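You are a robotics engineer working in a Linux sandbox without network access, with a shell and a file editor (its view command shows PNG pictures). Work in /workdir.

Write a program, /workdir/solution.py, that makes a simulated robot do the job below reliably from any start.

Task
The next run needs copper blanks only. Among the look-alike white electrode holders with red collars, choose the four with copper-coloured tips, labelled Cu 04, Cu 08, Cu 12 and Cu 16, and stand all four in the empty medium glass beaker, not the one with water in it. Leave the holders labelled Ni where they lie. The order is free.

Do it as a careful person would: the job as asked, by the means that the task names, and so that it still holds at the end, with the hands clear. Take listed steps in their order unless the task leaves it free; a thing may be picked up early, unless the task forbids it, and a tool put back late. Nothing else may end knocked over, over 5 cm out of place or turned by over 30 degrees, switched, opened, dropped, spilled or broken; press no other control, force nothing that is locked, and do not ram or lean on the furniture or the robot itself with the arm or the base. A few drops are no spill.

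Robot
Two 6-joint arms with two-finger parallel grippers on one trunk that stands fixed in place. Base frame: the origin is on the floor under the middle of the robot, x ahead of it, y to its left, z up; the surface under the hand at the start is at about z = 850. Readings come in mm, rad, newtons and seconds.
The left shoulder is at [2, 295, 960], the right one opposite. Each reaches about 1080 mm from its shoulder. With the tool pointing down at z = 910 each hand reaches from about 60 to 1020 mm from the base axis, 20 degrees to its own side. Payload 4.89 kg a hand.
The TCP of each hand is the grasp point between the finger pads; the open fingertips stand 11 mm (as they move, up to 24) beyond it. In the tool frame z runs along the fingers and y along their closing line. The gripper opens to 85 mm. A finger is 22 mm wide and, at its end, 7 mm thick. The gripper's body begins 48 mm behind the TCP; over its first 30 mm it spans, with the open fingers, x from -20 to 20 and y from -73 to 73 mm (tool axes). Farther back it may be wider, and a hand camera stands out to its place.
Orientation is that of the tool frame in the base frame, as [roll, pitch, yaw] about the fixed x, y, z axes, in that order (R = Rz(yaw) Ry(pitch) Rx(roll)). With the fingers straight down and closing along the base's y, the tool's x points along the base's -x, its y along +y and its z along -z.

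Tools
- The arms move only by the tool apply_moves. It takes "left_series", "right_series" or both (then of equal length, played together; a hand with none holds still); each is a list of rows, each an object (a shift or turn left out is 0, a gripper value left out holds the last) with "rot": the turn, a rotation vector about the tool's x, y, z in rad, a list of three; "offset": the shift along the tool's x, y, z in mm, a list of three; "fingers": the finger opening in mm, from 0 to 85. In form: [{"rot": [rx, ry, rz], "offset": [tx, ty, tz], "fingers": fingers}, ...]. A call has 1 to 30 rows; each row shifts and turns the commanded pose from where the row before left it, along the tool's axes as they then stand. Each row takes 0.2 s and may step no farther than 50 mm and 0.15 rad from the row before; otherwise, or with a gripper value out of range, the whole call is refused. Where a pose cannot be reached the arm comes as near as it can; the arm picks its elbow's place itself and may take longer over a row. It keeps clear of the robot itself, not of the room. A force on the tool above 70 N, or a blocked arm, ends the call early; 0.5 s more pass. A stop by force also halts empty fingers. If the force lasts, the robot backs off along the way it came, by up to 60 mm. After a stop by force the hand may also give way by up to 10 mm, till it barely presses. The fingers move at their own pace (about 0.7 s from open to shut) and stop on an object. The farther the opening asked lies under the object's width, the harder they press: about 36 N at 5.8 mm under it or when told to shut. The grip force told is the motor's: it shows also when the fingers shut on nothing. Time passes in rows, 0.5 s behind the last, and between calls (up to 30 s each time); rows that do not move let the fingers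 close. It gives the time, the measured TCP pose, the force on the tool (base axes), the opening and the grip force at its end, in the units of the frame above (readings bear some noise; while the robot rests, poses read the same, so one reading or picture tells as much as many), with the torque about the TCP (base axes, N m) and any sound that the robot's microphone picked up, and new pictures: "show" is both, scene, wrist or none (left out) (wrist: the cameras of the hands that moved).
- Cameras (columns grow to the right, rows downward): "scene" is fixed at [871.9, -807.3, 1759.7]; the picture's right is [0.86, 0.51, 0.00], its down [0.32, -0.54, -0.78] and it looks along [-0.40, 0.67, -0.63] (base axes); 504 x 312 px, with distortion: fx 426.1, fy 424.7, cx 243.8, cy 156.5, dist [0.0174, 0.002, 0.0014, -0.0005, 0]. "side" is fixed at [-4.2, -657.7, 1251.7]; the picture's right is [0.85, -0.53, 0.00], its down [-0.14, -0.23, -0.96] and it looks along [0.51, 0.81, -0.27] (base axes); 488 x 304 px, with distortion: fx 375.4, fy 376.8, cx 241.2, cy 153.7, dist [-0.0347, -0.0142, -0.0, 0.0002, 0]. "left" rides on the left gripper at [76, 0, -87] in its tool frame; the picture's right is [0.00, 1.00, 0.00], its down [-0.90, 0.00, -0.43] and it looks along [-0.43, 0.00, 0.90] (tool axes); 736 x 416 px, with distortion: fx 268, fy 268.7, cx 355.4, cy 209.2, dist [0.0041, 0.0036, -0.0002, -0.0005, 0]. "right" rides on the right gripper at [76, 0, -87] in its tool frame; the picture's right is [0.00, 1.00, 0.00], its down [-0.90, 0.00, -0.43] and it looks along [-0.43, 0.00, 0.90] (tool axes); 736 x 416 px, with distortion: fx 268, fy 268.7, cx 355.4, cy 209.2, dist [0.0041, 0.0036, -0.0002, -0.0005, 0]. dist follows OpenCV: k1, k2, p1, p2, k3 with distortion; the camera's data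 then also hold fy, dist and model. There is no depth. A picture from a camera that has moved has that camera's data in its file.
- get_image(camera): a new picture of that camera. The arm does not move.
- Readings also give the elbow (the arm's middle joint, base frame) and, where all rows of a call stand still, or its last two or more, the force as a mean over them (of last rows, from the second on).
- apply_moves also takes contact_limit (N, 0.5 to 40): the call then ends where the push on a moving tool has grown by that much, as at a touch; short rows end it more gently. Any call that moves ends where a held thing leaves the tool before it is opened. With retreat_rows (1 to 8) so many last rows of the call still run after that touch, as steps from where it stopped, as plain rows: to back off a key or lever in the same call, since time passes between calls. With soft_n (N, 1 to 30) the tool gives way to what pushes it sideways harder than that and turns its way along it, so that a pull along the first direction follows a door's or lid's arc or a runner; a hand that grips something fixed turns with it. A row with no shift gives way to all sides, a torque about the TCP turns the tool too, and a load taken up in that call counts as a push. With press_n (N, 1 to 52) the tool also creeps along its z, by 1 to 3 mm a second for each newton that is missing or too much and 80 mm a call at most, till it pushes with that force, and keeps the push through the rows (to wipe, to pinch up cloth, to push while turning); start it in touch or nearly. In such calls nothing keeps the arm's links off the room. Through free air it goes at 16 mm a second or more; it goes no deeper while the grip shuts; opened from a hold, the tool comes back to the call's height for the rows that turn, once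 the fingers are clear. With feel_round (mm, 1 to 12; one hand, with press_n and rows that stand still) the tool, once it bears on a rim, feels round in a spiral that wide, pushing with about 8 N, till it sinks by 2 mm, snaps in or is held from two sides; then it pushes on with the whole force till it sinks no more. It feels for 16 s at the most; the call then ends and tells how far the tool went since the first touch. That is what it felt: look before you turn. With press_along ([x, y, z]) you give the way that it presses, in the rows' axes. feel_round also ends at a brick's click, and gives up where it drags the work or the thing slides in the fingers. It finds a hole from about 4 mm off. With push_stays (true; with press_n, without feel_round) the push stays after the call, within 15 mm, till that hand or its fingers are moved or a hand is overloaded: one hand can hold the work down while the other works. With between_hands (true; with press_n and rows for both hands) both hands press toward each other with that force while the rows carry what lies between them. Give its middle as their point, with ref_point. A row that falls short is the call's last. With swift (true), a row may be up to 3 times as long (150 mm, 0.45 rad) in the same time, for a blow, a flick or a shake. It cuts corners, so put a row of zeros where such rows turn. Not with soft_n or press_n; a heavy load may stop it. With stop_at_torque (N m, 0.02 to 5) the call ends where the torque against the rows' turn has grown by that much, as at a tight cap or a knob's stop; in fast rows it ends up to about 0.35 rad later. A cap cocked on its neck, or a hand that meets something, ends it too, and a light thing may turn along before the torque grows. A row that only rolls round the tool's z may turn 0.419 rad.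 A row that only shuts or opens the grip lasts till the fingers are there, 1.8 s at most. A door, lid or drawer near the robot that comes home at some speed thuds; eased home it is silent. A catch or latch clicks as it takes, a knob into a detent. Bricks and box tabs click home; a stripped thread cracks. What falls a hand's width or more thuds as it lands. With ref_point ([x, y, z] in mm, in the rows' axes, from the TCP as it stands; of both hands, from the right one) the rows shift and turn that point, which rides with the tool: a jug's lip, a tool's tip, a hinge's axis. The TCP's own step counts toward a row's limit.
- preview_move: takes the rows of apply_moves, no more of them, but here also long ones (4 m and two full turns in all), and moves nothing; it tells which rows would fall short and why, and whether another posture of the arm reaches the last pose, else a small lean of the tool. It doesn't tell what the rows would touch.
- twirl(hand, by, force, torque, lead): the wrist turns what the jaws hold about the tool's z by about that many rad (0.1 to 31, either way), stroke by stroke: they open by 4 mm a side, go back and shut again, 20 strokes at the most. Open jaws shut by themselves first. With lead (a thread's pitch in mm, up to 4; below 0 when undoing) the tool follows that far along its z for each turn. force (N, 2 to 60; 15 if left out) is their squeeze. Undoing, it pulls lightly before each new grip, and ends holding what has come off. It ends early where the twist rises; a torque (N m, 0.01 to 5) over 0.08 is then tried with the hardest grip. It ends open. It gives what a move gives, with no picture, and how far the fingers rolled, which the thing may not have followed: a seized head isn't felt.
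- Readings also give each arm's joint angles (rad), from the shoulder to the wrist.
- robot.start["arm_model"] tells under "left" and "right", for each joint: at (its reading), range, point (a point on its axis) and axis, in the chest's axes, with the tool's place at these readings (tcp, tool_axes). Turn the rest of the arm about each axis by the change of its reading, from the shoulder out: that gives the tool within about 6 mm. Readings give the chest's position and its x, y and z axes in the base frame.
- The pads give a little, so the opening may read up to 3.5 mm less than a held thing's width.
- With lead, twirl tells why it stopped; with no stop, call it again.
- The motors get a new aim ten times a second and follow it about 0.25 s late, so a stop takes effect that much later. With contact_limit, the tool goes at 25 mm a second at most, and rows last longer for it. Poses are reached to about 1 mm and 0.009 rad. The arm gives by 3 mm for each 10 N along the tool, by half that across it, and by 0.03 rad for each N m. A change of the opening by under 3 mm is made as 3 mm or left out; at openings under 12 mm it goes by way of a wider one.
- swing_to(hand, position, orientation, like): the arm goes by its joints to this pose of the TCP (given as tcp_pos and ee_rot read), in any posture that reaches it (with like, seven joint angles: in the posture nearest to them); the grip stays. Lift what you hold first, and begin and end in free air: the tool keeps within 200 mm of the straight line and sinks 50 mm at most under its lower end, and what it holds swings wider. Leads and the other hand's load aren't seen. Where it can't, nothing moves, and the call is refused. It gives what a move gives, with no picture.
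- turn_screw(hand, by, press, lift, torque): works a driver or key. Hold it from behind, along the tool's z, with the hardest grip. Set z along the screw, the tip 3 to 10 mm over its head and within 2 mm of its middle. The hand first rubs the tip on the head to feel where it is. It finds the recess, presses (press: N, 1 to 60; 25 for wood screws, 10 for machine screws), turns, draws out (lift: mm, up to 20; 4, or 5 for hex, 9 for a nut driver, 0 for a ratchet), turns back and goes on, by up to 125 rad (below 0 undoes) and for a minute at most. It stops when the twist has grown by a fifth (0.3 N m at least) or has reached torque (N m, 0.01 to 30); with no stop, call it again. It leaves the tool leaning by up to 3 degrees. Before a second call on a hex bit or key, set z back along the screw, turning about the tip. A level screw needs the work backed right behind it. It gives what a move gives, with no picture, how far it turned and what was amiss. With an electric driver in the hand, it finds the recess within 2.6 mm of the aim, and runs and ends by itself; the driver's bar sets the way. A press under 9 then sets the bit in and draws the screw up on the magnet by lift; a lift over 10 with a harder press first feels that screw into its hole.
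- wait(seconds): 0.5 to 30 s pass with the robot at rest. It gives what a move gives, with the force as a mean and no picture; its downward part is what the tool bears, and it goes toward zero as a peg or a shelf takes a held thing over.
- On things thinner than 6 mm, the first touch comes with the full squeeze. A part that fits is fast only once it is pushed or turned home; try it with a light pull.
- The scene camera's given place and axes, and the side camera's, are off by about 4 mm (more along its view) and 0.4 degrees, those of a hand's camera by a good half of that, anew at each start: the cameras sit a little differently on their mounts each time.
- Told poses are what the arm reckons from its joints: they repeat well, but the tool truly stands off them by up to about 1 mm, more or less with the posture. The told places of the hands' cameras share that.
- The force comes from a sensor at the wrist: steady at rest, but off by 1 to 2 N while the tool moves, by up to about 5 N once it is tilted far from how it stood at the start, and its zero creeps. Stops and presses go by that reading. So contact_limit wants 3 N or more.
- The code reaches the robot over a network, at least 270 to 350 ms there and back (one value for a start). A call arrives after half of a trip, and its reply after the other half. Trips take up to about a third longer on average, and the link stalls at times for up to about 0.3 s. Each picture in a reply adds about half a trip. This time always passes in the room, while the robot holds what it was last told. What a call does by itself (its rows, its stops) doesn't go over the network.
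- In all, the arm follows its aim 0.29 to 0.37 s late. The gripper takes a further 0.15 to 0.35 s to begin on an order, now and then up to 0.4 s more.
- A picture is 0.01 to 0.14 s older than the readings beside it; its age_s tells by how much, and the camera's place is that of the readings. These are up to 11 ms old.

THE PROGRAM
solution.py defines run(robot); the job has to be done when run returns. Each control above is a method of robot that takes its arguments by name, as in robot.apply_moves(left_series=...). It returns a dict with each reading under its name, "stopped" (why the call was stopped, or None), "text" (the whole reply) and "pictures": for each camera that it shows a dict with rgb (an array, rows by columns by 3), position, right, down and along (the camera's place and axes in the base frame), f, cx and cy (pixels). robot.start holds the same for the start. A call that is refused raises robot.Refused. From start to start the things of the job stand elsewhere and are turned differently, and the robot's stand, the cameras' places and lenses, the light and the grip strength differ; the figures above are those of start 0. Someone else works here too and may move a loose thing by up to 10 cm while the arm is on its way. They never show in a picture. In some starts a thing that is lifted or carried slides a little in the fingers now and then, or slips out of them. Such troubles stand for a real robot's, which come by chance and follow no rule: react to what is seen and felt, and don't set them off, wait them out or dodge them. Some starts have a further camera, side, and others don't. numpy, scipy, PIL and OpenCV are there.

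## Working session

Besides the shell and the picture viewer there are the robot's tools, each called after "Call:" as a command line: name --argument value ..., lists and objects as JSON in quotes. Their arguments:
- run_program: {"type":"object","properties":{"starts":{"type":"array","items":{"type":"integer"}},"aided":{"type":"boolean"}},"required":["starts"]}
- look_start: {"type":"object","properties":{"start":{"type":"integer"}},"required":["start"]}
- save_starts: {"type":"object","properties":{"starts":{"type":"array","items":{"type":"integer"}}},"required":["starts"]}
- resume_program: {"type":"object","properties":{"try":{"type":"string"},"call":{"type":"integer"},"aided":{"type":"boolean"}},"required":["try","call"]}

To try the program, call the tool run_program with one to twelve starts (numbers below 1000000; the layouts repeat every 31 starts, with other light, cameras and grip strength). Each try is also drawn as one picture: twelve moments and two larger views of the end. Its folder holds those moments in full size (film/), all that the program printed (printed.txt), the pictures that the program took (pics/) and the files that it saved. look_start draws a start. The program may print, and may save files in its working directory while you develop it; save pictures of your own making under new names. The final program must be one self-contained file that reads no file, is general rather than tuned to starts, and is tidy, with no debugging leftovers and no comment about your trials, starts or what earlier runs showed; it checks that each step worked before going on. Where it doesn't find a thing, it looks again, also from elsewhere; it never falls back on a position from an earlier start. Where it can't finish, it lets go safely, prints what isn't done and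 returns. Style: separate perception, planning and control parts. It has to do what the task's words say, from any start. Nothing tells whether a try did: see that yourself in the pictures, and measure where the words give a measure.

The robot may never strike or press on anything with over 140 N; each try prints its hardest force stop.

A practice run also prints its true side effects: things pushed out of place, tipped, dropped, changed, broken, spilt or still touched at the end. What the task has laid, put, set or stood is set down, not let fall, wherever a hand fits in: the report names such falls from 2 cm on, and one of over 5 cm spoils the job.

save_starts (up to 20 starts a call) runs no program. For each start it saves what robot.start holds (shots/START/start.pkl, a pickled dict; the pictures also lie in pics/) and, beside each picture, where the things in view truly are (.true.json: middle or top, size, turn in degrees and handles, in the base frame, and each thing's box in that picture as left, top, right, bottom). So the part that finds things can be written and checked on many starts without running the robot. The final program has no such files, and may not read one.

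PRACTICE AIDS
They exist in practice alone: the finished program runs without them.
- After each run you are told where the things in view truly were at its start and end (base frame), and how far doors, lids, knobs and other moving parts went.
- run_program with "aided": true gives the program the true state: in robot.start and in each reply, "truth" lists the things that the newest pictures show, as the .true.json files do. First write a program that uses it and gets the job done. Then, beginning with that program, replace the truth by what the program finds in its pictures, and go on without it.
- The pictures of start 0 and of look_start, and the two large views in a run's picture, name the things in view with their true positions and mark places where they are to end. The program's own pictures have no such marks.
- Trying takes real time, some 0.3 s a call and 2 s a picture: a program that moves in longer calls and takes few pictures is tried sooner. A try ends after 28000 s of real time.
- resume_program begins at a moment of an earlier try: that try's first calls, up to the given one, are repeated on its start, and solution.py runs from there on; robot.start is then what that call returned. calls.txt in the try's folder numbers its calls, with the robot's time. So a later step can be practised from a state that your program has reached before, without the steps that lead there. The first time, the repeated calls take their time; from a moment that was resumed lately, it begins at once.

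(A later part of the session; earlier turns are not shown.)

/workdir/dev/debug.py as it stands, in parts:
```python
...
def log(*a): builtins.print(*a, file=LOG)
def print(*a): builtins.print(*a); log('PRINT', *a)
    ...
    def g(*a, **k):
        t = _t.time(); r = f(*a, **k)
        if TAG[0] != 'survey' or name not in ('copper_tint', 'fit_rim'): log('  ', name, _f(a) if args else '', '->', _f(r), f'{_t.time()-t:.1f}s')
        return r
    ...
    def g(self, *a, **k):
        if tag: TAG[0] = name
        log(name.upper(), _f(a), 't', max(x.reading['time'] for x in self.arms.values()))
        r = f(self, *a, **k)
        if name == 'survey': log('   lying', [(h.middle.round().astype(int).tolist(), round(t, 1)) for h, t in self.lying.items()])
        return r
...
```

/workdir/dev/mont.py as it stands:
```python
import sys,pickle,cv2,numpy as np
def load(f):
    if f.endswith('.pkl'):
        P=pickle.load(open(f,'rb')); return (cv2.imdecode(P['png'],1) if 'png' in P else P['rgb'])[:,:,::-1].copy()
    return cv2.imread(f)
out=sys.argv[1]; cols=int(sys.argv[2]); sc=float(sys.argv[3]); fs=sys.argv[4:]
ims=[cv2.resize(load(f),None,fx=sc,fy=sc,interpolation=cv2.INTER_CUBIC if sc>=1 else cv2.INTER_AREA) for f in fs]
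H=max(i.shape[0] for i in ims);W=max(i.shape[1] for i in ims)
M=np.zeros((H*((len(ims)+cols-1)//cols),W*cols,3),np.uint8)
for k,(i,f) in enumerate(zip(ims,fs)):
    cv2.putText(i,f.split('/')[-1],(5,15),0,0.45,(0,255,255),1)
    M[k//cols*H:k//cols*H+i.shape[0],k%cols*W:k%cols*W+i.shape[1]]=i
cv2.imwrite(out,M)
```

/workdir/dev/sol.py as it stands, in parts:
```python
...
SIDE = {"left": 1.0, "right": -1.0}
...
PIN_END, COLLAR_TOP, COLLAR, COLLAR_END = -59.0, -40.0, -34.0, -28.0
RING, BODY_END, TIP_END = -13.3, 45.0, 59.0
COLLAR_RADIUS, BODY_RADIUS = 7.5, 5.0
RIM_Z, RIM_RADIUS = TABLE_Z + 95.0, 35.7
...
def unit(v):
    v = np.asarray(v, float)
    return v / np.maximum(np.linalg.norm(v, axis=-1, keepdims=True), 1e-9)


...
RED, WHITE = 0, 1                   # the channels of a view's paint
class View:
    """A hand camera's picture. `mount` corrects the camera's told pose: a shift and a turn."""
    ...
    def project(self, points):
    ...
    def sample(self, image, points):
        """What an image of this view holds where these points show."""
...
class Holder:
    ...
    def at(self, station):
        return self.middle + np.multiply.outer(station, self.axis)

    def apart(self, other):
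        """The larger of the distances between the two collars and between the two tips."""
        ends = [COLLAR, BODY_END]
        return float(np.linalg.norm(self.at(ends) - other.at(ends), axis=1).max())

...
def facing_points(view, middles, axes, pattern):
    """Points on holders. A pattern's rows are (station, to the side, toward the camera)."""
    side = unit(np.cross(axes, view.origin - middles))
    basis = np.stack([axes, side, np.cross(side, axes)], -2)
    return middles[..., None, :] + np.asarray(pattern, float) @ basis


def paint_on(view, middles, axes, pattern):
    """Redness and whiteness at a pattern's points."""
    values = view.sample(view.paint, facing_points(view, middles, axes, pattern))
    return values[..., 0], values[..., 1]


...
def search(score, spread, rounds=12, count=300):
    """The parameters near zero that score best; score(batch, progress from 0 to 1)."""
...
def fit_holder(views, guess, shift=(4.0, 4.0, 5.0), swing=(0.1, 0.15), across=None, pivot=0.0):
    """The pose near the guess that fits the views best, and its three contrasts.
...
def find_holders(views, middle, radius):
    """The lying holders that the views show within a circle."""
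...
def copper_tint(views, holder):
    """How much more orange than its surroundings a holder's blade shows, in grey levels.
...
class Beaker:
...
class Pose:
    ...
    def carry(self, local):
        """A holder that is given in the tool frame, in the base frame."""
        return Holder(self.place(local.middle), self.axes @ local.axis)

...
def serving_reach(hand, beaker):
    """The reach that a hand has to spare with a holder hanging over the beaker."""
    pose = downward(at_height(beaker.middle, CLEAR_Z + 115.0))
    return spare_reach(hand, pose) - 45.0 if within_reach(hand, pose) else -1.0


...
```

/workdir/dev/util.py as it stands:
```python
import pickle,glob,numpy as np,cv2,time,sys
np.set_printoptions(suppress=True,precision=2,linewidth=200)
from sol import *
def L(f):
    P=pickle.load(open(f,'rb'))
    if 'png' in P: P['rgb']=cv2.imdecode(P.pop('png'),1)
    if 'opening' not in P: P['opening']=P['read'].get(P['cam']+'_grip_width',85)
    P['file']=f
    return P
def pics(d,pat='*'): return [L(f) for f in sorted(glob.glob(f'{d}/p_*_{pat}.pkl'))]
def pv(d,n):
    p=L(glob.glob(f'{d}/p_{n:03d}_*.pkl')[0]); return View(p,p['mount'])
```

```bash
cd /workdir && ls runs/007_start102 | head -30; ls runs/007_start102/film | head -20; sed -n 1,90p runs/007_start71/log.txt | cut -c1-260
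```

```text
calls.txt
film
film.png
log.txt
p_001_survey.pkl
p_002_survey.pkl
p_003_survey.pkl
p_004_survey.pkl
p_005_survey.pkl
p_006_survey.pkl
p_007_survey.pkl
p_008_survey.pkl
p_009_survey.pkl
p_010_survey.pkl
p_011_survey.pkl
p_012_survey.pkl
p_013_survey.pkl
p_014_survey.pkl
p_015_survey.pkl
p_016_survey.pkl
p_017_pick.pkl
p_018_pick.pkl
p_019_pick.pkl
p_020_hand_over.pkl
p_021_hand_over.pkl
p_022_hand_over.pkl
p_023_hand_over.pkl
p_024_stand.pkl
p_025_stand.pkl
p_026_stand.pkl
00_0s.png
01_29s.png
02_48s.png
03_101s.png
04_120s.png
05_151s.png
06_182s.png
07_231s.png
08_276s.png
09_348s.png
10_409s.png
11_496s.png
SURVEY [] t 0.0
   fit_mount  -> [-2.73  0.01  0.86 -0.    0.    0.  ] 1.2s
   fit_mount  -> [ 0.26 -1.24  0.17  0.    0.   -0.01] 2.8s
   find_holders  -> [H([430.4 189.4 855.2] [ 1.   -0.   -0.06]) H([370.5 328.9 856.3] [ 1.    0.02 -0.08]) H([ 372.4 -130.3  854.8] [ 1.   -0.   -0.05]) H([838.9 -68.3 870.2] [-1.    0.01 -0.01]) H([ 661.  -116.1  869. ] [ 0.96 -0.01  0.29]) H([658.1  -7.9 871
   find_rims  -> [[[513.11 -77.6  945.  ] 0.52] [[823.64 245.55 945.  ] 0.21] [[ 424.8  -451.02  945.  ] 0.11] [[633.7  449.89 945.  ] 0.03]] 8.0s
   standing_holders  -> [] 0.0s
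   lying [([430, 189, 855], 10.1), ([370, 329, 856], 0.0), ([372, -130, 855], 11.1), ([839, -68, 870], 3.9), ([661, -116, 869], 9.4), ([658, -8, 871], 0.7), ([659, 100, 867], 9.1), ([835, 145, 871], 2.2), ([837, 3, 873], 2.5), ([836, 180, 870], 3.2), ([834, 10
PICK [H([ 372.4 -130.3  854.8] [ 1.   -0.   -0.05])] t 54.0
   plan_grasp  -> Grasp(hand='right', flip=1, tilt=0, station=0.0, opening=30.0) 0.2s
   pic 17 right [ 396.7 -260.4 1004.7]
      T [('m', [513.0, -78.0, 898.0], 0)]
   pic 18 right [ 397.1   -0.2 1004.3]
      T [('m', [513.0, -78.0, 898.0], 0)]
   find_rims  -> [[[ 429.14 -282.36  945.  ] 0.22] [[ 370.38 -299.47  945.  ] 0.11] [[ 322.5  -299.33  945.  ] 0.08] [[333.42  42.35 945.  ] 0.01]] 0.3s
   find_holders  -> [H([ 372.4 -129.9  856.1] [ 1.    0.   -0.04])] 0.7s
   copper_tint  -> 11.69 0.0s
   plan_grasp  -> Grasp(hand='right', flip=1, tilt=0, station=0.0, opening=30.0) 0.2s
   feel right [ 372.44 -129.9   905.5 ] False miss [-0.14 -0.5   0.2 ] F [-0.3, -0.2, 0.4] w 29.6
   pic 19 right [ 372.3 -130.4  905.7]
      T [('m', [513.0, -78.0, 898.0], 0)]
   feel right [ 372.1  -130.03  891.5 ] False miss [ 0.1  -0.37  0.  ] F [-0.3, 0.1, 0.2] w 29.6
   feel right [ 372.1  -130.03  875.5 ] False miss [-0.3  -0.57 -0.4 ] F [0.3, 0.1, 0.1] w 29.6
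   fingers right {'fingers': 0.0} 9.5 [0.1, -0.1, 0.4]
HAND_OVER [right] t 110.8
   free_spot  -> [365.   0. 850.] 0.0s
   pic 20 right [ 365.3  -13.3 1049.2]
      T [('m', [513.0, -78.0, 898.0], 0), ('e', [365.0, -1.0, 1036.0], 44)]
   pic 21 left [ 360.5   82.5 1122.1]
      T [('m', [513.0, -78.0, 898.0], 0), ('e', [365.0, -1.0, 1036.0], 44)]
   held right H([-0.3  0.  19.9] [-1.   -0.    0.05]) -> H([-1.   0.5 19.6] [-1.    0.01  0.07]) world [ 365.84   -0.4  1034.4 ] w 9.5
   feel left [ 361.49   33.34 1071.93] False miss [-0.39 -0.44 -0.13] F [-1.6, -1.4, 0.7] w 36.4
   fingers left {'fingers': 0.0} 15.1 [-1.3, -1.3, 1.1]
   fingers right {'fingers': 29.5} 29.2 [-0.1, -1.1, -0.2]
   pic 22 right [ 365.7  -54.9 1092.9]
      T [('m', [513.0, -78.0, 898.0], 0), ('e', [365.0, -1.0, 1035.0], 43)]
   pic 23 left [ 361.4   33.2 1072.2]
      T [('m', [513.0, -78.0, 898.0], 0), ('e', [365.0, -1.0, 1035.0], 43)]
   held left H([-4.5  0.  50.1] [-0.  0.  1.]) -> H([-2.8 -0.2 50.3] [-0.03 -0.02  1.  ]) world [ 364.48   -0.69 1034.93] w 15.1
STAND [left] t 139.8
   pic 24 left [ 537.7  -17.4 1099.4]
      T [('m', [513.0, -78.0, 898.0], 0), ('e', [541.0, -18.0, 1049.0], 1)]
   pic 25 left [ 538.2 -137.6 1099.5]
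      T [('m', [513.0, -78.0, 898.0], 0), ('e', [541.0, -138.0, 1049.0], 1)]
   find_rims  -> [[[511.88 -77.96 945.  ] 0.70] [[ 497.54 -207.77  945.  ] 0.15] [[ 427.39 -206.54  945.  ] 0.14] [[ 548.14 -207.3   945.  ] 0.14]] 0.2s
   shows_rim [-0.16 -0.78  0.  ] 0.78 True
   standing_holders  -> [] 0.0s
   pic 26 left [ 538.2 -137.6 1099.5]
      T [('m', [513.0, -78.0, 898.0], 0), ('e', [541.0, -138.0, 1049.0], 1)]
   held left H([-2.8 -0.2 50.3] [-0.03 -0.02  1.  ]) -> H([-2.7 -0.3 50.8] [-0.02 -0.01  1.  ]) world [ 540.85 -137.76 1048.69] w 15.1
   plan_standing  -> P([523.7 -78.4 963.1] z[-0.11  0.01 -0.99] x[-0.99 -0.    0.11]) 0.2s
   room [6.75] collar/tip [12.    0.    3.89  0.  ] others []
   pic 27 left [ 535.1  -78.1 1094.6]
      T [('m', [513.0, -78.0, 898.0], 0), ('e', [533.0, -78.0, 1044.0], 7)]
   shows_rim [-0.33  0.1   0.  ] 0.86 True
   feel left [525.45 -78.35 983.  ] False miss [ 1.25 -0.95 -1.1 ] F [-0.3, 0.1, 0.1] w 14.8
      TEXT 164.3 stopped in row 23 (left hand): the force on the tool changed by as much as was asked; the commanded pose now lies on the row's line, as far along as the tool got
   feel left [523.27 -78.35 958.09] True miss [ 0.43 -0.85  5.01] F [0.5, -0.3, 0.5] w 14.8
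   fingers left {'fingers': 20.8} 20.7 [0.4, -0.3, 0.1]
   pic 28 left [ 536.7  -17.7 1060. ]
      T [('m', [513.0, -78.0, 898.0], 0), ('e', [529.0, -78.0, 911.0], 14)]
   pic 29 left [ 537.3 -138.1 1059.1]
      T [('m', [513.0, -78.0, 898.0], 0), ('e', [529.0, -78.0, 911.0], 14)]
   find_rims  -> [[[512.08 -76.85 945.  ] 0.69] [[ 547.18 -206.37  945.  ] 0.14] [[ 436.88 -206.82  945.  ] 0.09] [[555.28  50.14 945.  ] 0.07]] 0.2s
   shows_rim [ 0.3  -1.26  0.  ] 0.68 True
   standing_holders  -> [H([527.7 -78.8 912.1] [-0.25 -0.03 -0.97])] 0.0s
PICK [H([430.4 189.4 855.2] [ 1.   -0.   -0.06])] t 172.8
   plan_grasp  -> Grasp(hand='left', flip=1, tilt=0, station=0.0, opening=30.0) 0.2s
   pic 30 left [ 454.9  319.  1004.2]
      T [('m', [513.0, -78.0, 898.0], 0), ('e', [529.0, -78.0, 911.0], 14)]
   pic 31 left [ 454.6   59.  1004.8]
      T [('m', [513.0, -78.0, 898.0], 0), ('e', [529.0, -78.0, 911.0], 14)]
   find_rims  -> [[[363.26 359.   945.  ] 0.14] [[563.48 306.55 945.  ] 0.09] [[412.91 356.98 945.  ] 0.07] [[432.7   21.16 945.  ] 0.01]] 0.3s
   find_holders  -> [H([430.7 189.8 855.4] [ 1.   -0.01 -0.04])] 1.2s
   copper_tint  -> 16.67 0.0s
   plan_grasp  -> Grasp(hand='left', flip=1, tilt=0, station=0.0, opening=30.0) 0.2s
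   feel left [430.67 189.79 905.5 ] False miss [-0.27 -0.09 -0.5 ] F [-0.4, 0.0, -0.2] w 29.6
   pic 32 left [430.4 189.7 905. ]
      T [('m', [513.0, -78.0, 898.0], 0), ('e', [529.0, -78.0, 911.0], 14)]
   feel left [430.36 189.74 891.5 ] False miss [-0.36 -0.04 -0.4 ] F [0.3, -0.6, 0.2] w 29.6
   feel left [430.36 189.74 875.5 ] False miss [-0.06 -0.34 -0.6 ] F [0.1, -0.7, 0.3] w 29.6
   fingers left {'fingers': 0.0} 9.5 [0.4, -0.7, -0.1]
HAND_OVER [left] t 202.0
   free_spot  -> [365.   0. 850.] 0.0s
   pic 33 left [ 364.8   14.  1050.4]
      T [('e', [366.0, 1.0, 1037.0], 45), ('m', [513.0, -78.0, 898.0], 0), ('e', [529.0, -78.0, 911.0], 14)]
   pic 34 right [ 359.8  -82.6 1123.3]
      T [('e', [366.0, 1.0, 1037.0], 45), ('m', [513.0, -78.0, 898.0], 0), ('e', [529.0, -78.0, 911.0], 14)]
   held left H([-0.1  0.  20.7] [-1.    0.    0.06]) -> H([-1.   0.1 18.1] [-1.    0.01  0.02]) world [ 364.68    2.3  1036.59] w 9.5
   feel right [ 361.28  -33.72 1072.05] False miss [-0.48 -0.28 -0.45] F [-0.1, -2.0, -0.2] w 36.4
   fingers right {'fingers': 0.0} 14.8 [0.3, -0.3, 1.1]
```

View /workdir/runs/007_start102/film.png

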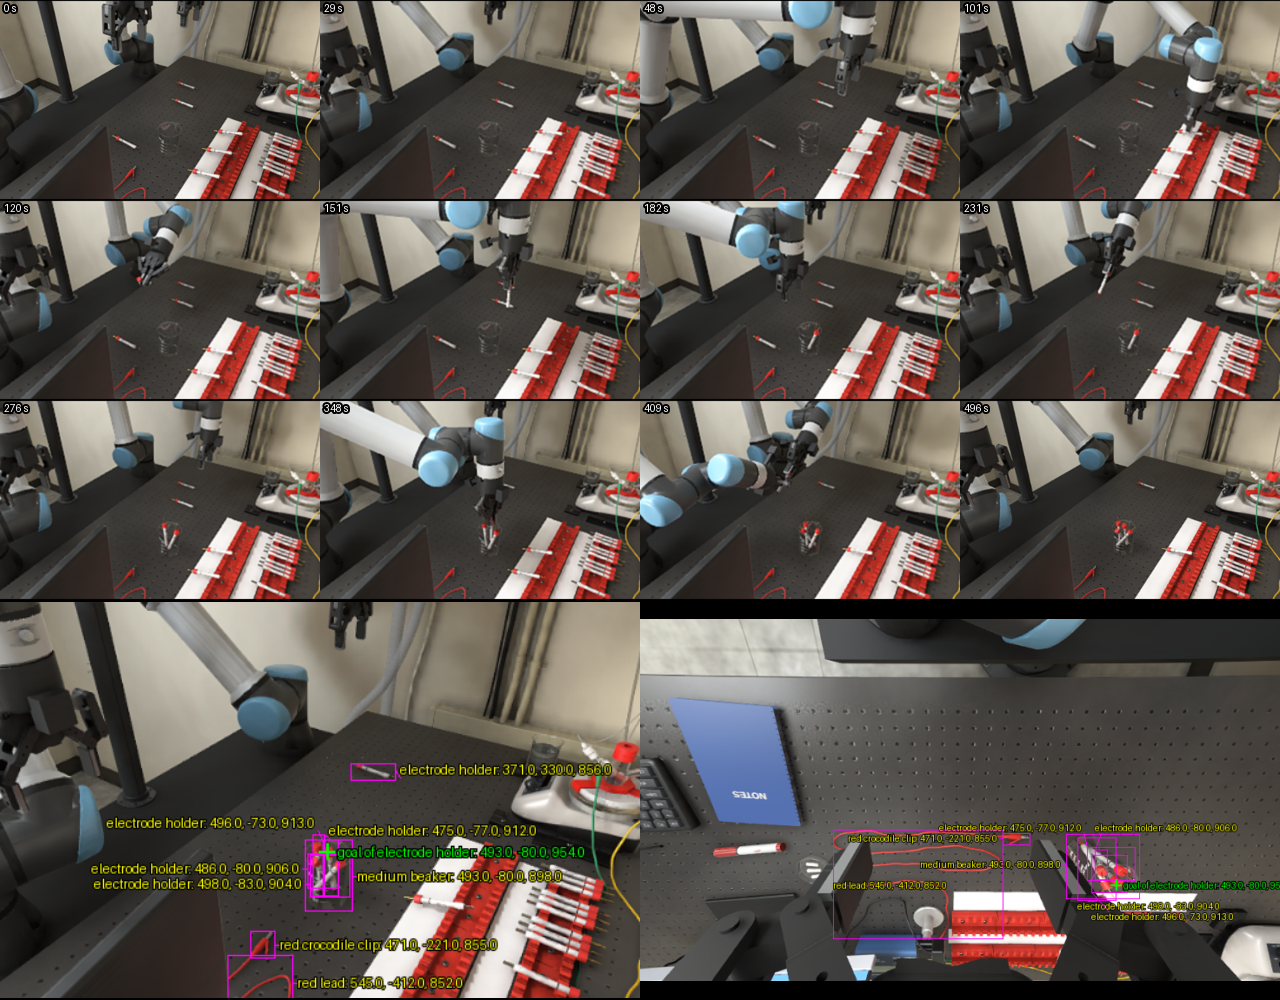

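```bash
cd /workdir && python3 dev/mont.py view/a.png 2 1 runs/007_start102/p_0{20,21,22,23}_*.pkl runs/007_start36/p_0{26,27}_*.pkl
```

```text
(no output)
```

View /workdir/view/a.png

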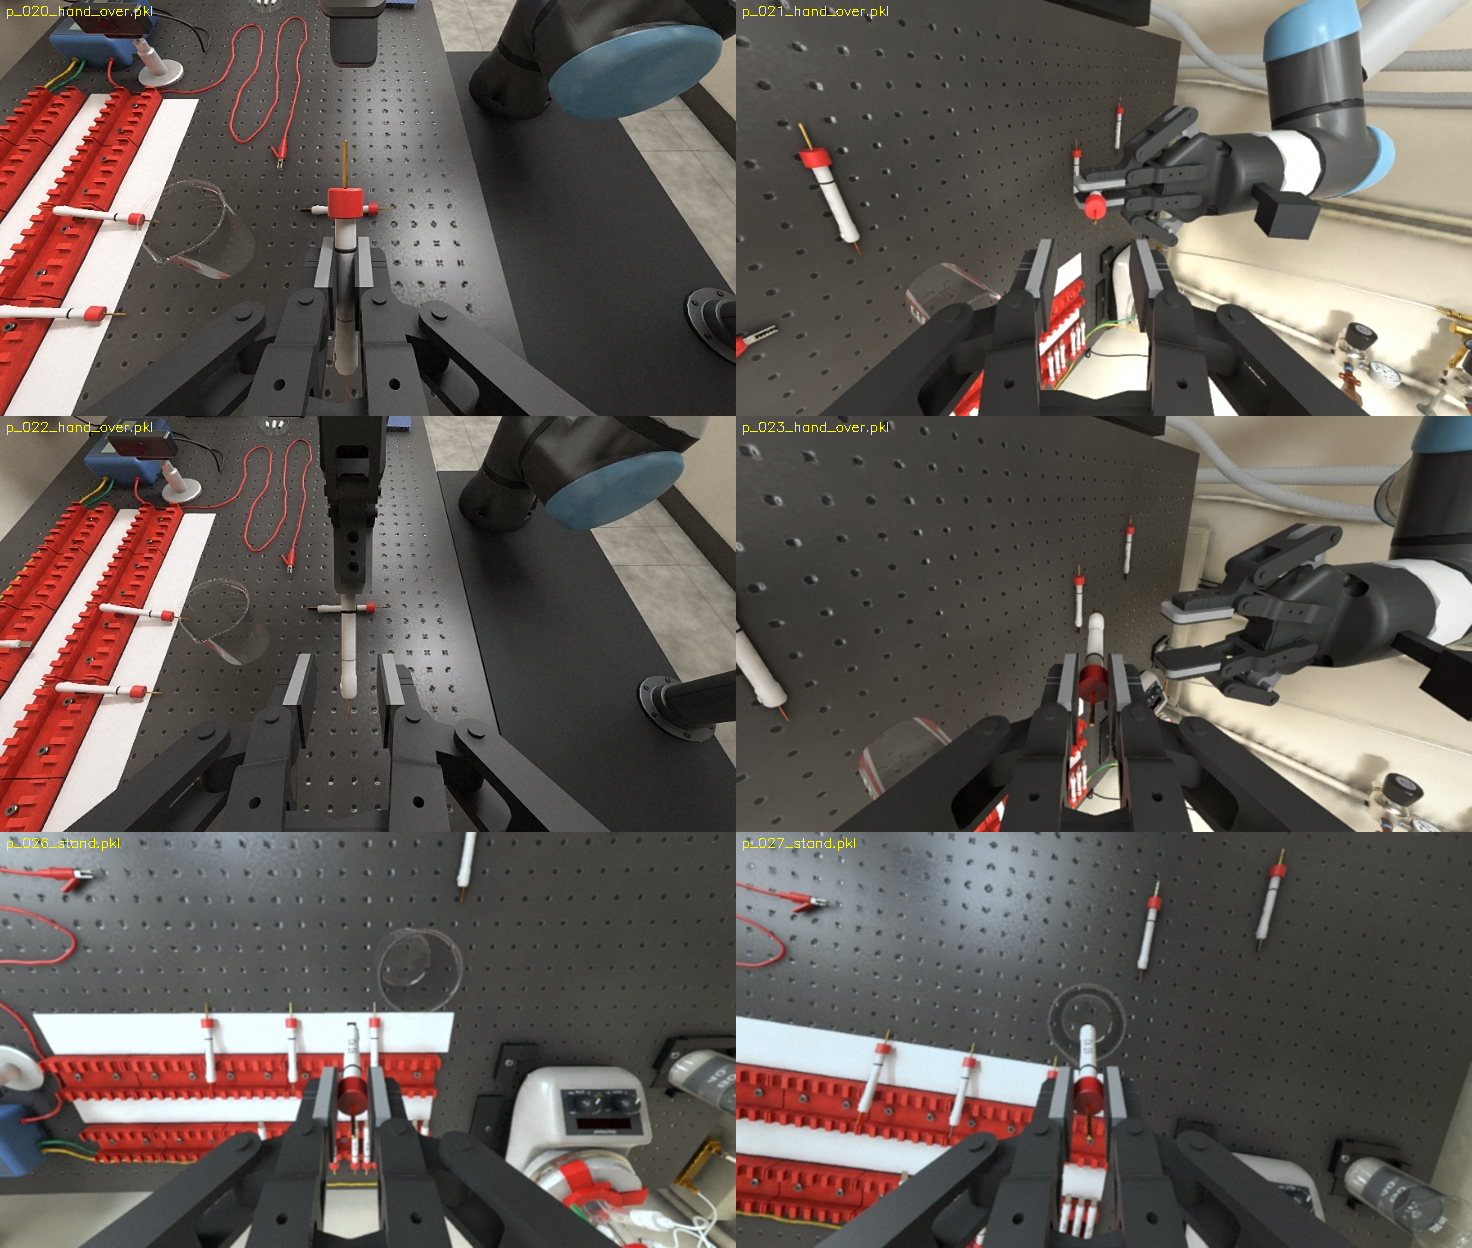

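```bash
cd /workdir && cat > dev/t_ins3.py <<'E'
from util import *
import re
for d in sorted(glob.glob('runs/00[67]_*')):
    Lg=open(d+'/log.txt').read().split('\n'); seen=[]
    for i,l in enumerate(Lg[:700]):
        if l.startswith('PICK'):
            m=re.search(r'H\(\[(.*?)\] \[(.*?)\]',l); g=Holder(np.array(m.group(1).split(),float),unit(np.array(m.group(2).split(),float)))
            if g.middle[2]<862 or any(g.apart(o)<20 for o in seen): continue
            seen.append(g)
            ns=[int(x.split()[1]) for x in Lg[i:i+8] if x.startswith('   pic')][:2]
            V=[pv(d,n) for n in ns]
            T=[np.array(t['centre']) for v in V for t in v.picture['truth'] if t['name']=='electrode holder']
            t=min(T,key=lambda t:np.linalg.norm(t-g.middle))
            f=find_holders(V,g.at(COLLAR),20.0); h=min(f,key=g.apart,default=None)
            h2,c2=fit_holder(V,g)
            print(d[5:],ns,t,'sur',(g.middle-t).round(1),'ins',h and ((h.middle-t).round(1),h.axis[2].round(2),round(copper_tint(V,h),1)),'| fromguess',(h2.middle-t).round(1),h2.axis[2].round(2),c2,round(copper_tint(V,h2),1),[(v.picture['pose'][0]-t)[:2].round() for v in V])
E
python3 dev/t_ins3.py 2>&1 | sed 's/array//g; s/np.float64//g'
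cat > dev/t_reach.py <<'E'
from util import *
for x in range(330,720,40):
    print(x,' '.join('%4d/%-4d'%tuple(serving_reach(h,Beaker(np.array([x,y,RIM_Z]))) for h in SIDE) for y in range(-300,401,70)))
E
python3 dev/t_reach.py
```

```text
006_start0 [30, 31] [660. 100. 870.] sur [ 0.9  0.6 -0.6] ins (([ 1. ,  0.5, -1.1]), (0.32), 13.7) | fromguess [ 0.9  0.5 -1.1] 0.32 [0.91 0.58 0.49] 13.6 [([ 26., 131.]), ([  25., -130.])]
006_start0 [43, 44] [ 660. -116.  870.] sur [-0.6  1.7 -1.3] ins (([-0.3,  1.5, -0.9]), (0.32), 21.2) | fromguess [-0.4  1.5 -0.9] 0.32 [0.96 0.68 0.62] 21.2 [([  24., -129.]), ([ 24., 131.])]
006_start46 [30, 31] [710. 100. 870.] sur [ 0.2  0.9 -1.7] ins (([-0.5,  0.7, -1.4]), (0.33), 14.2) | fromguess [-0.5  0.7 -1.4] 0.33 [0.92 0.6  0.67] 14.2 [([ 26., 131.]), ([  24., -129.])]
006_start46 [43, 44] [ 710. -116.  870.] sur [ 0.4  0.  -1.3] ins (([ 0.6, -0.2, -1. ]), (0.32), 14.3) | fromguess [ 0.5 -0.2 -1. ] 0.32 [0.97 0.64 0.63] 14.3 [([  26., -129.]), ([ 26., 130.])]
007_start102 [17, 18] [660. 100. 870.] sur [ 0.4 -0.2 -0.7] ins (([ 0.8,  0. , -0.7]), (0.32), 12.8) | fromguess [ 0.8  0.  -0.7] 0.32 [0.98 0.57 0.8 ] 12.8 [([ 26., 129.]), ([  25., -131.])]
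007_start102 [56, 57] [ 660. -116.  870.] sur [ 0.   0.4 -1.9] ins (([-0.6, -0.1, -0.8]), (0.32), 15.6) | fromguess [-0.6 -0.1 -0.8] 0.32 [0.99 0.62 0.59] 15.6 [([  25., -130.]), ([ 25., 131.])]
007_start13 [43, 44] [660. 100. 870.] sur [ 0.5  1.  -1.5] ins (([ 0.2,  0.6, -1.1]), (0.32), 12.9) | fromguess [ 0.2  0.6 -1. ] 0.32 [0.91 0.59 0.48] 12.9 [([ 26., 130.]), ([  25., -129.])]
007_start135 [30, 31] [ 660. -116.  870.] sur [-1.4 -1.5 -3.6] ins (([-1.5, -1. , -1.6]), (0.32), 15.3) | fromguess [-1.5 -1.  -1.6] 0.32 [0.98 0.62 0.5 ] 15.3 [([  22., -131.]), ([ 25., 128.])]
007_start135 [46, 47] [660. 100. 870.] sur [ 0.6 -0.2 -1.9] ins (([ 0.8, -0.2, -0.7]), (0.33), 14.1) | fromguess [ 0.8 -0.2 -0.7] 0.33 [0.96 0.59 0.44] 14.1 [([ 26., 131.]), ([  25., -130.])]
007_start17 [17, 18] [ 660. -166.  870.] sur [-0.3  0.5 -1.1] ins (([-0.6,  0.6, -0.4]), (0.32), 19.1) | fromguess [-0.6  0.6 -0.4] 0.33 [0.9  0.67 0.77] 19.1 [([  23., -129.]), ([ 26., 131.])]
007_start3 [43, 44] [ 660. -116.  870.] sur [ 0.8 -1.1  0.1] ins (([ 1.3, -1.1,  0.3]), (0.32), 14.8) | fromguess [ 1.3 -1.1  0.3] 0.32 [0.99 0.65 0.63] 14.8 [([  24., -131.]), ([ 27., 129.])]
007_start3 [123, 124] [660. 100. 870.] sur [-0.5  3.4 -4.3] ins (([ 1.7,  2.2, -5.5]), (0.25), 12.4) | fromguess [ 1.1 -1.3  1. ] 0.32 [0.99 0.64 0.62] 13.1 [([  24., -125.]), ([-6., 81.])]
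007_start36 [30, 31] [660. -66. 870.] sur [-0.4  0.9 -1.8] ins (([-0.3,  0.4, -0.6]), (0.33), 13.7) | fromguess [-0.3  0.4 -0.6] 0.33 [0.98 0.66 0.68] 13.7 [([  24., -129.]), ([ 25., 130.])]
007_start36 [56, 57] [660. 150. 870.] sur [-1.2  0.4  0.3] ins (([ 0.2,  3.7, -6. ]), (0.28), 6.9) | fromguess [-0.3  0.1  0.3] 0.32 [0.99 0.69 0.66] 16.7 [([  24., -130.]), ([-36.,  78.])]
007_start45 [30, 31] [ 660. -166.  870.] sur [ 0.3  0.3 -2.8] ins (([-0.2,  0.6, -1.1]), (0.32), 14.2) | fromguess [-0.2  0.6 -1.1] 0.32 [0.99 0.59 0.61] 14.2 [([  23., -130.]), ([ 28., 130.])]
007_start45 [43, 44] [660.  50. 870.] sur [-0.2  0.4 -1.2] ins (([-0.5,  0.3, -1.5]), (0.33), 16.4) | fromguess [-0.5  0.3 -1.5] 0.33 [0.95 0.58 0.35] 16.4 [([ 25., 130.]), ([  25., -129.])]
007_start71 [43, 44] [ 660. -116.  870.] sur [ 1.  -0.1 -1. ] ins (([ 1.1, -0.2, -0.3]), (0.32), 13.3) | fromguess [ 1.1 -0.2 -0.3] 0.32 [0.98 0.63 0.78] 13.3 [([  24., -131.]), ([ 27., 130.])]
007_start71 [56, 57] [660. 100. 870.] sur [-0.8 -0.4 -2.9] ins (([-0.4, -0.4, -0.5]), (0.32), 16.3) | fromguess [-0.4 -0.4 -0.6] 0.32 [0.99 0.59 0.79] 16.4 [([ 25., 130.]), ([  23., -131.])]
330   -1/356    -1/340   122/315   173/283   219/244   261/200   297/151   326/-1    348/-1    361/-1    366/-1  
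370   -1/338    -1/321   107/297   157/265   203/227   244/184   280/136   308/85    330/-1    343/-1    349/-1  
410   -1/318    -1/301    90/276   139/245   184/208   225/165   259/119   288/68    309/-1    323/-1    329/-1  
450   -1/295    21/278    72/254   120/223   164/187   203/146   237/100   265/50    286/-1    300/-1    306/-1  
490   -1/269     2/253    52/230    99/200   142/164   180/124   213/79    240/31    261/-19   274/-1    280/-1  
530   -1/242   -17/226    31/204    77/175   118/140   156/101   188/57    214/10    234/-1    247/-1    253/-1  
570   -1/214    -1/198     8/176    53/148    94/115   130/77    161/34    186/-11   206/-1    218/-1    224/-1  
610   -1/184    -1/169   -14/147    28/120    67/88    103/51    133/10    157/-1    176/-1    188/-1    193/-1  
650   -1/153    -1/138    -1/118     2/91     40/60     74/24    103/-15   127/-1    145/-1    157/-1    162/-1  
690   -1/120    -1/107    -1/87    -24/62     12/31     45/-3     73/-1     96/-1    113/-1    125/-1    130/-1  
```

```bash
cd /workdir && for d in runs/006_start0 runs/006_start46 runs/007_start{71,102,36,135,3}; do echo $d; grep '   room' $d/log.txt | sed 's/array//g' | cut -c1-200; grep '      T ' $d/log.txt | tail -1; done
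cat > dev/t_ring.py <<'E'
from util import *
def ring_station(view, holder):
    stations = np.arange(RING - 14, RING + 25, 0.5)
    pattern = [(s, side, BODY_RADIUS) for s in stations for side in (-1.5, 0, 1.5)]
    white = paint_on(view, holder.middle, holder.axis, pattern)[WHITE].reshape(-1, 3).mean(1)
    dip = np.minimum(white[:-14], white[14:]) - white[7:-7]
    return stations[7 + dip.argmax()], dip.max()
for d in sorted(glob.glob('runs/00[67]_*')):
    fs=sorted(glob.glob(d+'/p_???_*.pkl'))[:140]; out=[]
    for i,f in enumerate(fs[:-5]):
        if 'hand_over' in f and 'stand' in fs[i+1]:
            P=[L(x) for x in fs[i:i+5]]; held=Holder(*P[1]['held'])
            r=[ring_station(View(p,p['mount']),Pose(*p['pose']).carry(held)) for p in P]
            out.append('%.1f(%.2f): '%(r[0][0],min(x[1] for x in r))+' '.join('%.1f'%(x[0]-r[0][0]) for x in r[1:]))
    print(d[5:],' | '.join(out))
E
python3 dev/t_ring.py
```

```text
runs/006_start0
   room [6.56] collar/tip [12.    0.    3.89  0.  ] others []
   room [2.49] collar/tip [-18.     4.5  -10.38   1.73] others [([24.,  3.,  3., -4.])]
   room [1.73] collar/tip [ -3.   -19.5   -1.59 -11.52] others [([22., 10.,  3., -3.]), ([-19.,  13., -17.,   5.])]
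   room [1.79] collar/tip [ 3.    4.5  -4.98  5.91] others [([23., 10.,  5., -3.]), ([  0., -24.,  -7., -18.]), ([-19.,  13., -17.,   8.])]
      T [('e', [499.0, 53.0, 913.0], 7), ('m', [495.0, 46.0, 898.0], 0), ('e', [511.0, 51.0, 912.0], 13), ('e', [477.0, 58.0, 913.0], 4), ('e', [495.0, 27.0, 912.0], 9)]
runs/006_start46
   room [7.04] collar/tip [13.5  -1.5   5.52 -0.09] others []
   room [2.97] collar/tip [-18.     3.   -10.02   1.59] others [([25.,  0.,  7., -2.])]
   room [1.76] collar/tip [ -1.5  -18.    -0.09 -10.02] others [([24.,  1.,  7., -2.]), ([-22.,   9., -14.,  -0.])]
   room [4.01] collar/tip [ 7.5   7.5  -0.12 10.27] others [([24.,  0., 18., -8.]), ([-22.,   9., -14.,  -1.]), ([ 20., -14.,  -6., -18.])]
      T [('e', [513.0, 132.0, 913.0], 6), ('m', [506.0, 126.0, 898.0], 0), ('e', [525.0, 127.0, 912.0], 10), ('e', [487.0, 133.0, 913.0], 7), ('e', [517.0, 113.0, 912.0], 15)]
runs/007_start71
   room [6.75] collar/tip [12.    0.    3.89  0.  ] others []
   room [3.52] collar/tip [-19.5   -3.   -11.52  -1.59] others [([24.,  0.,  0., -4.])]
   room [2.36] collar/tip [ 0.   15.   -1.41  7.02] others [([25.,  0.,  1., -4.]), ([-24.,  -5.,  -3.,  -6.])]
   room [2.01] collar/tip [ -1.5  -10.5   -7.45 -23.06] others [([24., -2., -4., -5.]), ([ -2.,  25., -11.,   3.]), ([-19., -15.,   3.,  14.])]
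      T [('e', [502.0, -86.0, 912.0], 11), ('m', [517.0, -76.0, 898.0], 0), ('e', [530.0, -73.0, 910.0], 18), ('e', [523.0, -86.0, 911.0], 14), ('e', [514.0, -58.0, 912.0], 13)]
runs/007_start102
   room [7.07] collar/tip [12.   -1.5   4.02 -0.09] others []
   room [2.49] collar/tip [-19.5    0.   -11.39   0.  ] others [([25.,  1., -0., -9.])]
   room [3.69] collar/tip [ 1.5  10.5   9.48  9.09] others [([ 24.,   0.,  -1., -10.]), ([-24.,   8.,  -6.,  -5.])]
   room [2.26] collar/tip [ 7.5  10.5  -0.61 10.5 ] others [([ 24.,   4.,  -0., -11.]), ([-22.,  10.,  -2.,  -7.]), ([-20., -10.,   9.,  -1.])]
   room [1.13] collar/tip [-7.5  12.    0.48 10.59] others [([-23.,   8.,  -9.,  -7.]), ([ 19.,   2., -10., -14.]), ([-16., -14.,   8.,   2.])]
      T [('e', [486.0, -80.0, 906.0], 31), ('m', [493.0, -80.0, 898.0], 0), ('e', [475.0, -77.0, 912.0], 12), ('e', [498.0, -83.0, 904.0], 33), ('e', [496.0, -73.0, 913.0], 8)]
runs/007_start36
   room [6.56] collar/tip [15.    3.    7.02  1.59] others []
   room [2.42] collar/tip [ -3.   -21.    -1.59 -13.02] others [([ 21.,   5., -14.,  -4.])]
   room [1.65] collar/tip [ 0.   22.5   0.   14.39] others [([ 23.,  -2.,  -0., -16.]), ([ -8., -24.,  -7.,   8.])]
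   room [2.65] collar/tip [-10.5    4.5  -20.26  14.39] others [([ 23.,  -3.,  -5., -17.]), ([ -9., -24., -16.,   3.]), ([ 0., 23., -2., -3.])]
      T [('e', [555.0, 197.0, 911.0], 17), ('m', [553.0, 184.0, 898.0], 0), ('e', [566.0, 178.0, 909.0], 21), ('e', [538.0, 196.0, 911.0], 17), ('e', [552.0, 171.0, 910.0], 22)]
runs/007_start135
   room [6.68] collar/tip [15.    3.    7.02  1.59] others []
   room [3.87] collar/tip [-15.    -4.5   -7.38  -1.73] others [([24.,  5.,  9., -1.])]
   room [2.33] collar/tip [-12.    12.    -5.79   6.79] others [([23.,  5.,  9., -1.]), ([ 22., -10., -11.,  -6.])]
   room [2.39] collar/tip [ 4.5  10.5  12.48  9.09] others [([23.,  5., 17., -5.]), ([-20.,  14.,  -3.,  -9.]), ([ 22., -10., -11.,  -8.])]
      T [('e', [500.0, 93.0, 906.0], 32), ('m', [504.0, 94.0, 898.0], 0), ('e', [523.0, 100.0, 913.0], 8), ('e', [488.0, 105.0, 912.0], 10), ('e', [514.0, 88.0, 910.0], 21)]
runs/007_start3
   room [6.44] collar/tip [13.5   1.5   5.39  1.5 ] others []
   room [1.45] collar/tip [-13.5   13.5   -8.29   7.29] others [([24.,  2., -4., -1.])]
   room [0.99] collar/tip [ -9.   -18.    -4.95 -10.98] others [([21., 13.,  2., -6.]), ([-17.,  18.,  -8.,  -3.])]
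   room [2.7] collar/tip [  7.5   -4.5   -4.87 -14.88] others [([20., 14.,  7., -8.]), ([-17.,  18., -10.,  -1.]), ([-12., -22., -10.,  15.])]
   room [0.92] collar/tip [ 6.   15.   -2.11 15.  ] others [([21., 13.,  5., -8.]), ([-12., -21., -13.,  14.]), ([-16.,  18., -10.,  -3.])]
   room [2.24] collar/tip [-6.    3.    5.33 11.05] others [([21., 13.,  6., -8.]), ([-12., -21., -14.,   8.]), ([-17.,  18., -10.,  -1.])]
   room [2.5] collar/tip [  9.   -15.    -4.84 -13.7 ] others [([21., 13.,  6., -7.]), ([-13., -20., -14.,   5.]), ([-17.,  18., -10.,  -1.])]
      T [('e', [569.0, 228.0, 912.0], 13), ('m', [552.0, 225.0, 898.0], 0), ('e', [553.0, 239.0, 910.0], 23), ('e', [556.0, 213.0, 909.0], 21), ('e', [542.0, 207.0, 913.0], 7)]
006_start0 -13.3(0.45): 0.0 0.0 0.0 -0.5 | -13.3(0.35): 1.5 1.0 1.0 -1.0 | -12.8(0.28): -1.0 -1.0 -1.0 1.0 | -13.8(0.56): 0.5 0.0 0.5 1.0
006_start46 -13.8(0.46): 2.0 1.0 1.0 0.5 | -15.8(0.35): 1.0 0.5 0.5 2.0 | -13.3(0.39): 0.0 0.5 0.5 -1.0 | -13.3(0.50): 0.0 -1.0 -1.0 -0.5
007_start102 -13.8(0.30): 1.5 1.5 1.5 0.5 | -14.3(0.56): 0.5 0.0 -0.5 3.0 | -12.8(0.34): 0.0 0.5 0.5 0.0 | -14.3(0.70): 2.0 1.0 1.0 1.5
007_start13 -13.8(0.51): 0.5 0.5 0.0 0.0 | -13.8(0.32): 0.5 1.0 0.5 1.0
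007_start135 -14.3(0.44): 1.5 1.0 1.5 0.5 | -13.3(0.14): 0.5 0.5 0.5 -1.5 | -13.3(0.17): 1.0 1.0 1.0 -0.5 | -13.3(0.27): 0.5 0.0 0.0 0.5
007_start17 -13.8(0.46): 0.5 0.5 0.5 0.0 | -13.3(0.47): 0.0 0.0 0.0 0.0
007_start3 -12.8(0.53): -0.5 0.0 0.0 -2.5 | -12.3(0.49): -1.5 -1.0 -1.0 -3.5 | -13.3(0.37): 1.0 0.0 0.5 -0.5 | -13.8(0.49): 2.0 1.5 1.5 0.0
007_start36 -13.8(0.50): 0.5 0.5 0.5 -1.0 | -13.8(0.25): 0.0 0.0 0.5 2.5 | -13.8(0.44): 0.5 -0.5 -0.5 0.5 | -19.3(0.36): 1.5 1.0 0.5 1.0
007_start45 -12.8(0.31): 1.0 -0.5 -0.5 0.5 | -12.3(0.27): 0.0 0.5 1.0 0.5 | -13.3(0.31): 0.0 -0.5 0.5 -1.0
007_start71 -13.3(0.75): 1.0 0.5 0.0 1.0 | -15.8(0.40): 0.0 0.5 0.5 2.0 | -12.8(0.69): 0.0 0.0 0.5 -1.5 | -16.8(0.37): 0.5 -1.0 -1.0 0.5
```

```bash
cd /workdir && cat dev/collect.py dev/lib1.py | head -80; sed -n 1,12p runs/007_start102/calls.txt | cut -c1-200; python3 - <<'E'
import pickle,glob
p=pickle.load(open(sorted(glob.glob('runs/005_start40/p_*.pkl'))[3],'rb')); print({k:(v if k not in('png','rgb','truth') else '') for k,v in p.items()})
E
```

```text
import pickle,builtins
LOG=open('log.txt','w',buffering=1); N=[0]
def print(*a): builtins.print(*a,file=LOG)
def save(arm,name,**kw):
    v=arm.look(); N[0]+=1
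    pickle.dump({**v.picture,'cam':arm.hand,'mount':arm.mount,**kw},open(f'p_{N[0]:03d}_{name}.pkl','wb')); return v
def run(robot):
    T=robot.start['truth']; pickle.dump(T,open('truth.pkl','wb'))
    o=min([np.array(t['centre']) for t in T if t['name']=='electrode holder' and t['centre'][2]<860],key=lambda h:h[1])-np.array([371,-130,856.])
    arms={h:Arm(robot,h) for h in SIDE}; views=[]
    for a in arms.values(): a.travel(rest_pose(a.hand)); print(a.reading[a.hand+'_joint angles'])
    for h,a in arms.items():
        sg=SIDE[h]; V=[]
        for x,y,z,yaw in [(380,300,1150,0),(400,220,1040,-75),(430,160,1040,0),(400,140,1040,75),(400,40,1130,0),(600,20,1110,0),(620,160,1110,0),(540,300,1150,0)]:
            a.travel(downward([x,sg*y,z],sg*yaw)); V.append(save(a,'survey'))
        a.mount=fit_mount([v.picture for v in V[:5]],(420,sg*170)); print(a.mount)
        views+=[View(v.picture,a.mount) for v in V]
        a.travel(rest_pose(h))
    rims=find_rims(views,(500,0),450); print(rims)
    beaker=Beaker(rims[0][0])
    for k,(c,tilt) in enumerate([((371,330,856),88),((431,190,856),88),((660,100,870),109),((660,-8,870),109),((660,-116,870),108),((371,-130,856),88)]):
        c=np.array(c)+o; t=np.radians(tilt); ax=np.array([np.sin(t),0,-np.cos(t)])
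        a=arms['left' if k<3 else 'right']
        if k==3: arms['left'].travel(rest_pose('left'))
        for name,d,z in [('hiM',(50,-190),1005),('hiP',(50,150),1005),('top',(60,0),c[2]+55),('loM',(50,-130),c[2]+55),('loP',(60,80),c[2]+55),('miM',(70,-70),c[2]+55)]:
            p=downward([c[0]+d[0],c[1]+d[1],z])
            if within_reach(a.hand,p.shifted((1000-z)*UP)) and beaker_clearance(p.place(hand_outline(85)),beaker)>12:
                a.travel(p); save(a,f'ins{k}{name}',c=c,ax=ax)
import numpy as np, cv2, pickle
from scipy.spatial.transform import Rotation as Rot
np.set_printoptions(suppress=True,precision=2,linewidth=200)
DOWN=np.array([[-1.,0,0],[0,1,0],[0,0,-1]])
def Rz(a): return Rot.from_euler('z',a,degrees=True).as_matrix()
def Ry(a): return Rot.from_euler('y',a,degrees=True).as_matrix()
def Rx(a): return Rot.from_euler('x',a,degrees=True).as_matrix()
def unit(v): v=np.array(v,float); return v/np.linalg.norm(v)
def frame(z,x):
    z=unit(z); x=np.array(x,float); x=unit(x-z*(x@z)); return np.column_stack([x,np.cross(z,x),z])
class Bot:
    def __init__(s,robot):
        s.r=robot; s.last=robot.start; s.n=0; s.cmd={h:s.pose(h) for h in('left','right')}; s.verbose=True
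    def pose(s,h):
        return np.array(s.last[h+'_tcp_pos'],float),Rot.from_euler('xyz',s.last[h+'_ee_rot']).as_matrix()
    def rows(s,h,p,R,step=40,rstep=0.14,fingers=None):
        p0,R0=s.cmd[h]; p=np.array(p,float)
        rv=Rot.from_matrix(R0.T@R).as_rotvec()
        n=max(1,int(np.ceil(max(np.linalg.norm(p-p0)/step,np.linalg.norm(rv)/rstep))))
        rows=[];Rc=R0
        for i in range(n):
            row={'rot':(rv/n).tolist(),'offset':(Rc.T@(p-p0)/n).tolist()}
            if fingers is not None: row['fingers']=fingers
            rows.append(row); Rc=Rc@Rot.from_rotvec(rv/n).as_matrix()
        return rows
    def extra(s):
        for l in s.last['text'].split('\n'):
            if not l.startswith(('time:','left_','right_','chest ','left joints','right joints')): print('   TEXT',l)
    def move(s,h,p,R,step=40,fingers=None,rstep=0.14,**kw):
        rows=s.rows(h,p,R,step,rstep,fingers); s.cmd[h]=(np.array(p,float),R)
        for i in range(0,len(rows),30):
            s.last=s.r.apply_moves(**{h+'_series':rows[i:i+30]},**kw); s.extra()
            if s.last['stopped']: print('STOP',s.last['stopped']); s.cmd[h]=s.pose(h); break
        p1,R1=s.pose(h)
        if np.linalg.norm(p1-p)>4: s.cmd[h]=s.pose(h)
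        if s.verbose or np.linalg.norm(p1-p)>4: print(h,'->',np.round(p,1),'err',np.round(p1-p,1),round(np.degrees(Rot.from_matrix(R1.T@R).magnitude()),2),'t',s.last['time'],'F',s.last[h+'_force'],'w',s.last[h+'_grip_width'],'q',s.last[h+'_joint angles'])
        return s.last
    def grip(s,h,w):
        s.last=s.r.apply_moves(**{h+'_series':[{'fingers':w}]}); s.extra()
        print(h,'grip',w,s.last[h+'_grip_width'],s.last[h+'_gripper_force'],s.last['left_force'],s.last['right_force'],'t',s.last['time'])
    def pic(s,cam,name=None):
        r=s.r.get_image(camera=cam); P=r['pictures'][cam]
        s.n+=1
        P['truth']=r.get('truth'); P['cam']=cam; P['read']={k:v for k,v in s.last.items() if k not in('pictures','truth','arm_model')}
        pickle.dump(P,open(f'p_{s.n:03d}_{name or cam}.pkl','wb'))
        return P
1 2.2 s apply_moves
2 4.1 s apply_moves
3 4.4 s get_image
4 7.7 s apply_moves
5 8.0 s get_image
6 11.3 s apply_moves
7 11.6 s get_image
8 14.9 s apply_moves
9 15.2 s get_image
10 18.6 s apply_moves
11 18.9 s get_image
12 21.4 s apply_moves
{'position': array([ 380.7,   65.4, 1126.1]), 'right': array([-0.9654,  0.2605,  0.0033]), 'down': array([0.2365, 0.871 , 0.4307]), 'along': array([ 0.1093,  0.4166, -0.9025]), 'f': 268.0, 'cx': 355.4, 'cy': 209.2, 'fy': 268.7, 'dist': array([ 0.0041,  0.0036, -0.0002, -0.0005,  0.    ]), 'model': 'radial', 'age_s': 0.025, 'rgb': '', 'opening': 85.2, 'cam': 'left', 'mount': array([0., 0., 0., 0., 0., 0.])}
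```

```bash
cd /workdir && cat > dev/t_ring.py <<'E'
from util import *
def ring_row(view, holder):
    stations = np.arange(RING - 14, RING + 25, 0.5)
    points = facing_points(view, holder.middle, holder.axis,
                           [(s, side, BODY_RADIUS) for s in stations for side in (-1.5, 0, 1.5)])
    white = view.sample(view.paint, points)[:, WHITE].reshape(-1, 3).mean(1)
    dip = np.minimum(white[:-14], white[14:]) - white[7:-7]
    return view.project(points[1::3][7 + dip.argmax()])[1], dip.max()
for d in sorted(glob.glob('runs/00[67]_*')):
    fs=sorted(glob.glob(d+'/p_???_*.pkl'))[:140]; out=[]
    for i,f in enumerate(fs[:-5]):
        if 'hand_over' in f and 'stand' in fs[i+1]:
            P=[L(x) for x in fs[i:i+5]]; held=Holder(*P[1]['held'])
            r=[ring_row(View(p,p['mount']),Pose(*p['pose']).carry(held)) for p in P]
            out.append('%.1f(%.2f): '%(r[0][0],min(x[1] for x in r))+' '.join('%.1f'%(x[0]-r[0][0]) for x in r[1:]))
    print(d[5:],P[0]['f'],P[0]['rgb'].shape,' | '.join(out))
E
python3 dev/t_ring.py
```

```text
006_start0 268.0 (416, 736, 3) 231.1(0.45): -0.3 -0.2 0.0 -0.1 | 236.3(0.35): -1.6 -1.6 -1.3 -1.6 | 234.0(0.28): 0.5 0.8 0.8 0.2 | 231.7(0.56): 0.1 0.1 -0.1 0.1
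006_start46 268.0 (416, 736, 3) 236.0(0.46): -0.3 -0.3 -0.3 0.1 | 232.1(0.35): -0.3 -0.1 -0.3 -0.2 | 234.2(0.39): -0.2 -0.1 -0.3 0.8 | 236.0(0.50): -0.0 0.9 0.8 1.0
007_start102 268.0 (416, 736, 3) 237.9(0.30): -0.7 -0.3 -0.2 0.0 | 236.9(0.56): -0.1 -0.3 0.0 -0.7 | 235.9(0.34): 0.1 -0.1 -0.0 0.1 | 237.9(0.70): -0.6 -0.8 -0.9 -0.5
007_start13 268.0 (416, 736, 3) 233.3(0.51): -0.3 -0.4 -0.0 -0.0 | 233.2(0.32): 0.2 -0.2 -0.0 0.0
007_start135 268.0 (416, 736, 3) 233.1(0.44): 0.0 0.1 -0.2 -0.0 | 232.1(0.14): -0.2 0.1 -0.1 -0.0 | 231.3(0.17): -0.4 -0.3 -0.5 -0.1 | 233.7(0.27): -0.9 -0.5 -0.6 -0.5
007_start17 268.0 (416, 736, 3) 236.2(0.46): -0.2 -0.1 -0.1 -0.2 | 235.8(0.47): 0.1 0.1 0.1 0.1
007_start3 268.0 (416, 736, 3) 235.9(0.53): 1.0 0.5 0.6 3.1 | 234.9(0.49): 1.2 0.9 0.9 1.2 | 236.8(0.37): -0.2 0.3 -0.1 1.9 | 236.8(0.49): -0.8 -1.0 -0.8 -0.6
007_start36 268.0 (416, 736, 3) 233.3(0.50): -0.5 -0.4 -0.4 -0.0 | 235.0(0.25): 0.2 0.2 -0.1 -0.0 | 235.9(0.44): -0.1 0.1 0.1 -0.1 | 234.1(0.36): -0.8 -0.9 -0.5 -0.7
007_start45 268.0 (416, 736, 3) 236.3(0.31): -0.3 -0.0 -0.2 -0.4 | 235.1(0.27): -0.0 0.1 -0.2 -1.3 | 239.1(0.31): -0.3 -0.1 -0.1 -0.4
007_start71 268.0 (416, 736, 3) 233.5(0.75): -0.1 -0.5 -0.3 -0.1 | 242.1(0.40): 0.2 0.2 -0.0 -0.0 | 234.0(0.69): -0.0 0.1 -0.0 0.3 | 241.6(0.37): -0.2 0.3 -0.0 0.3
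```

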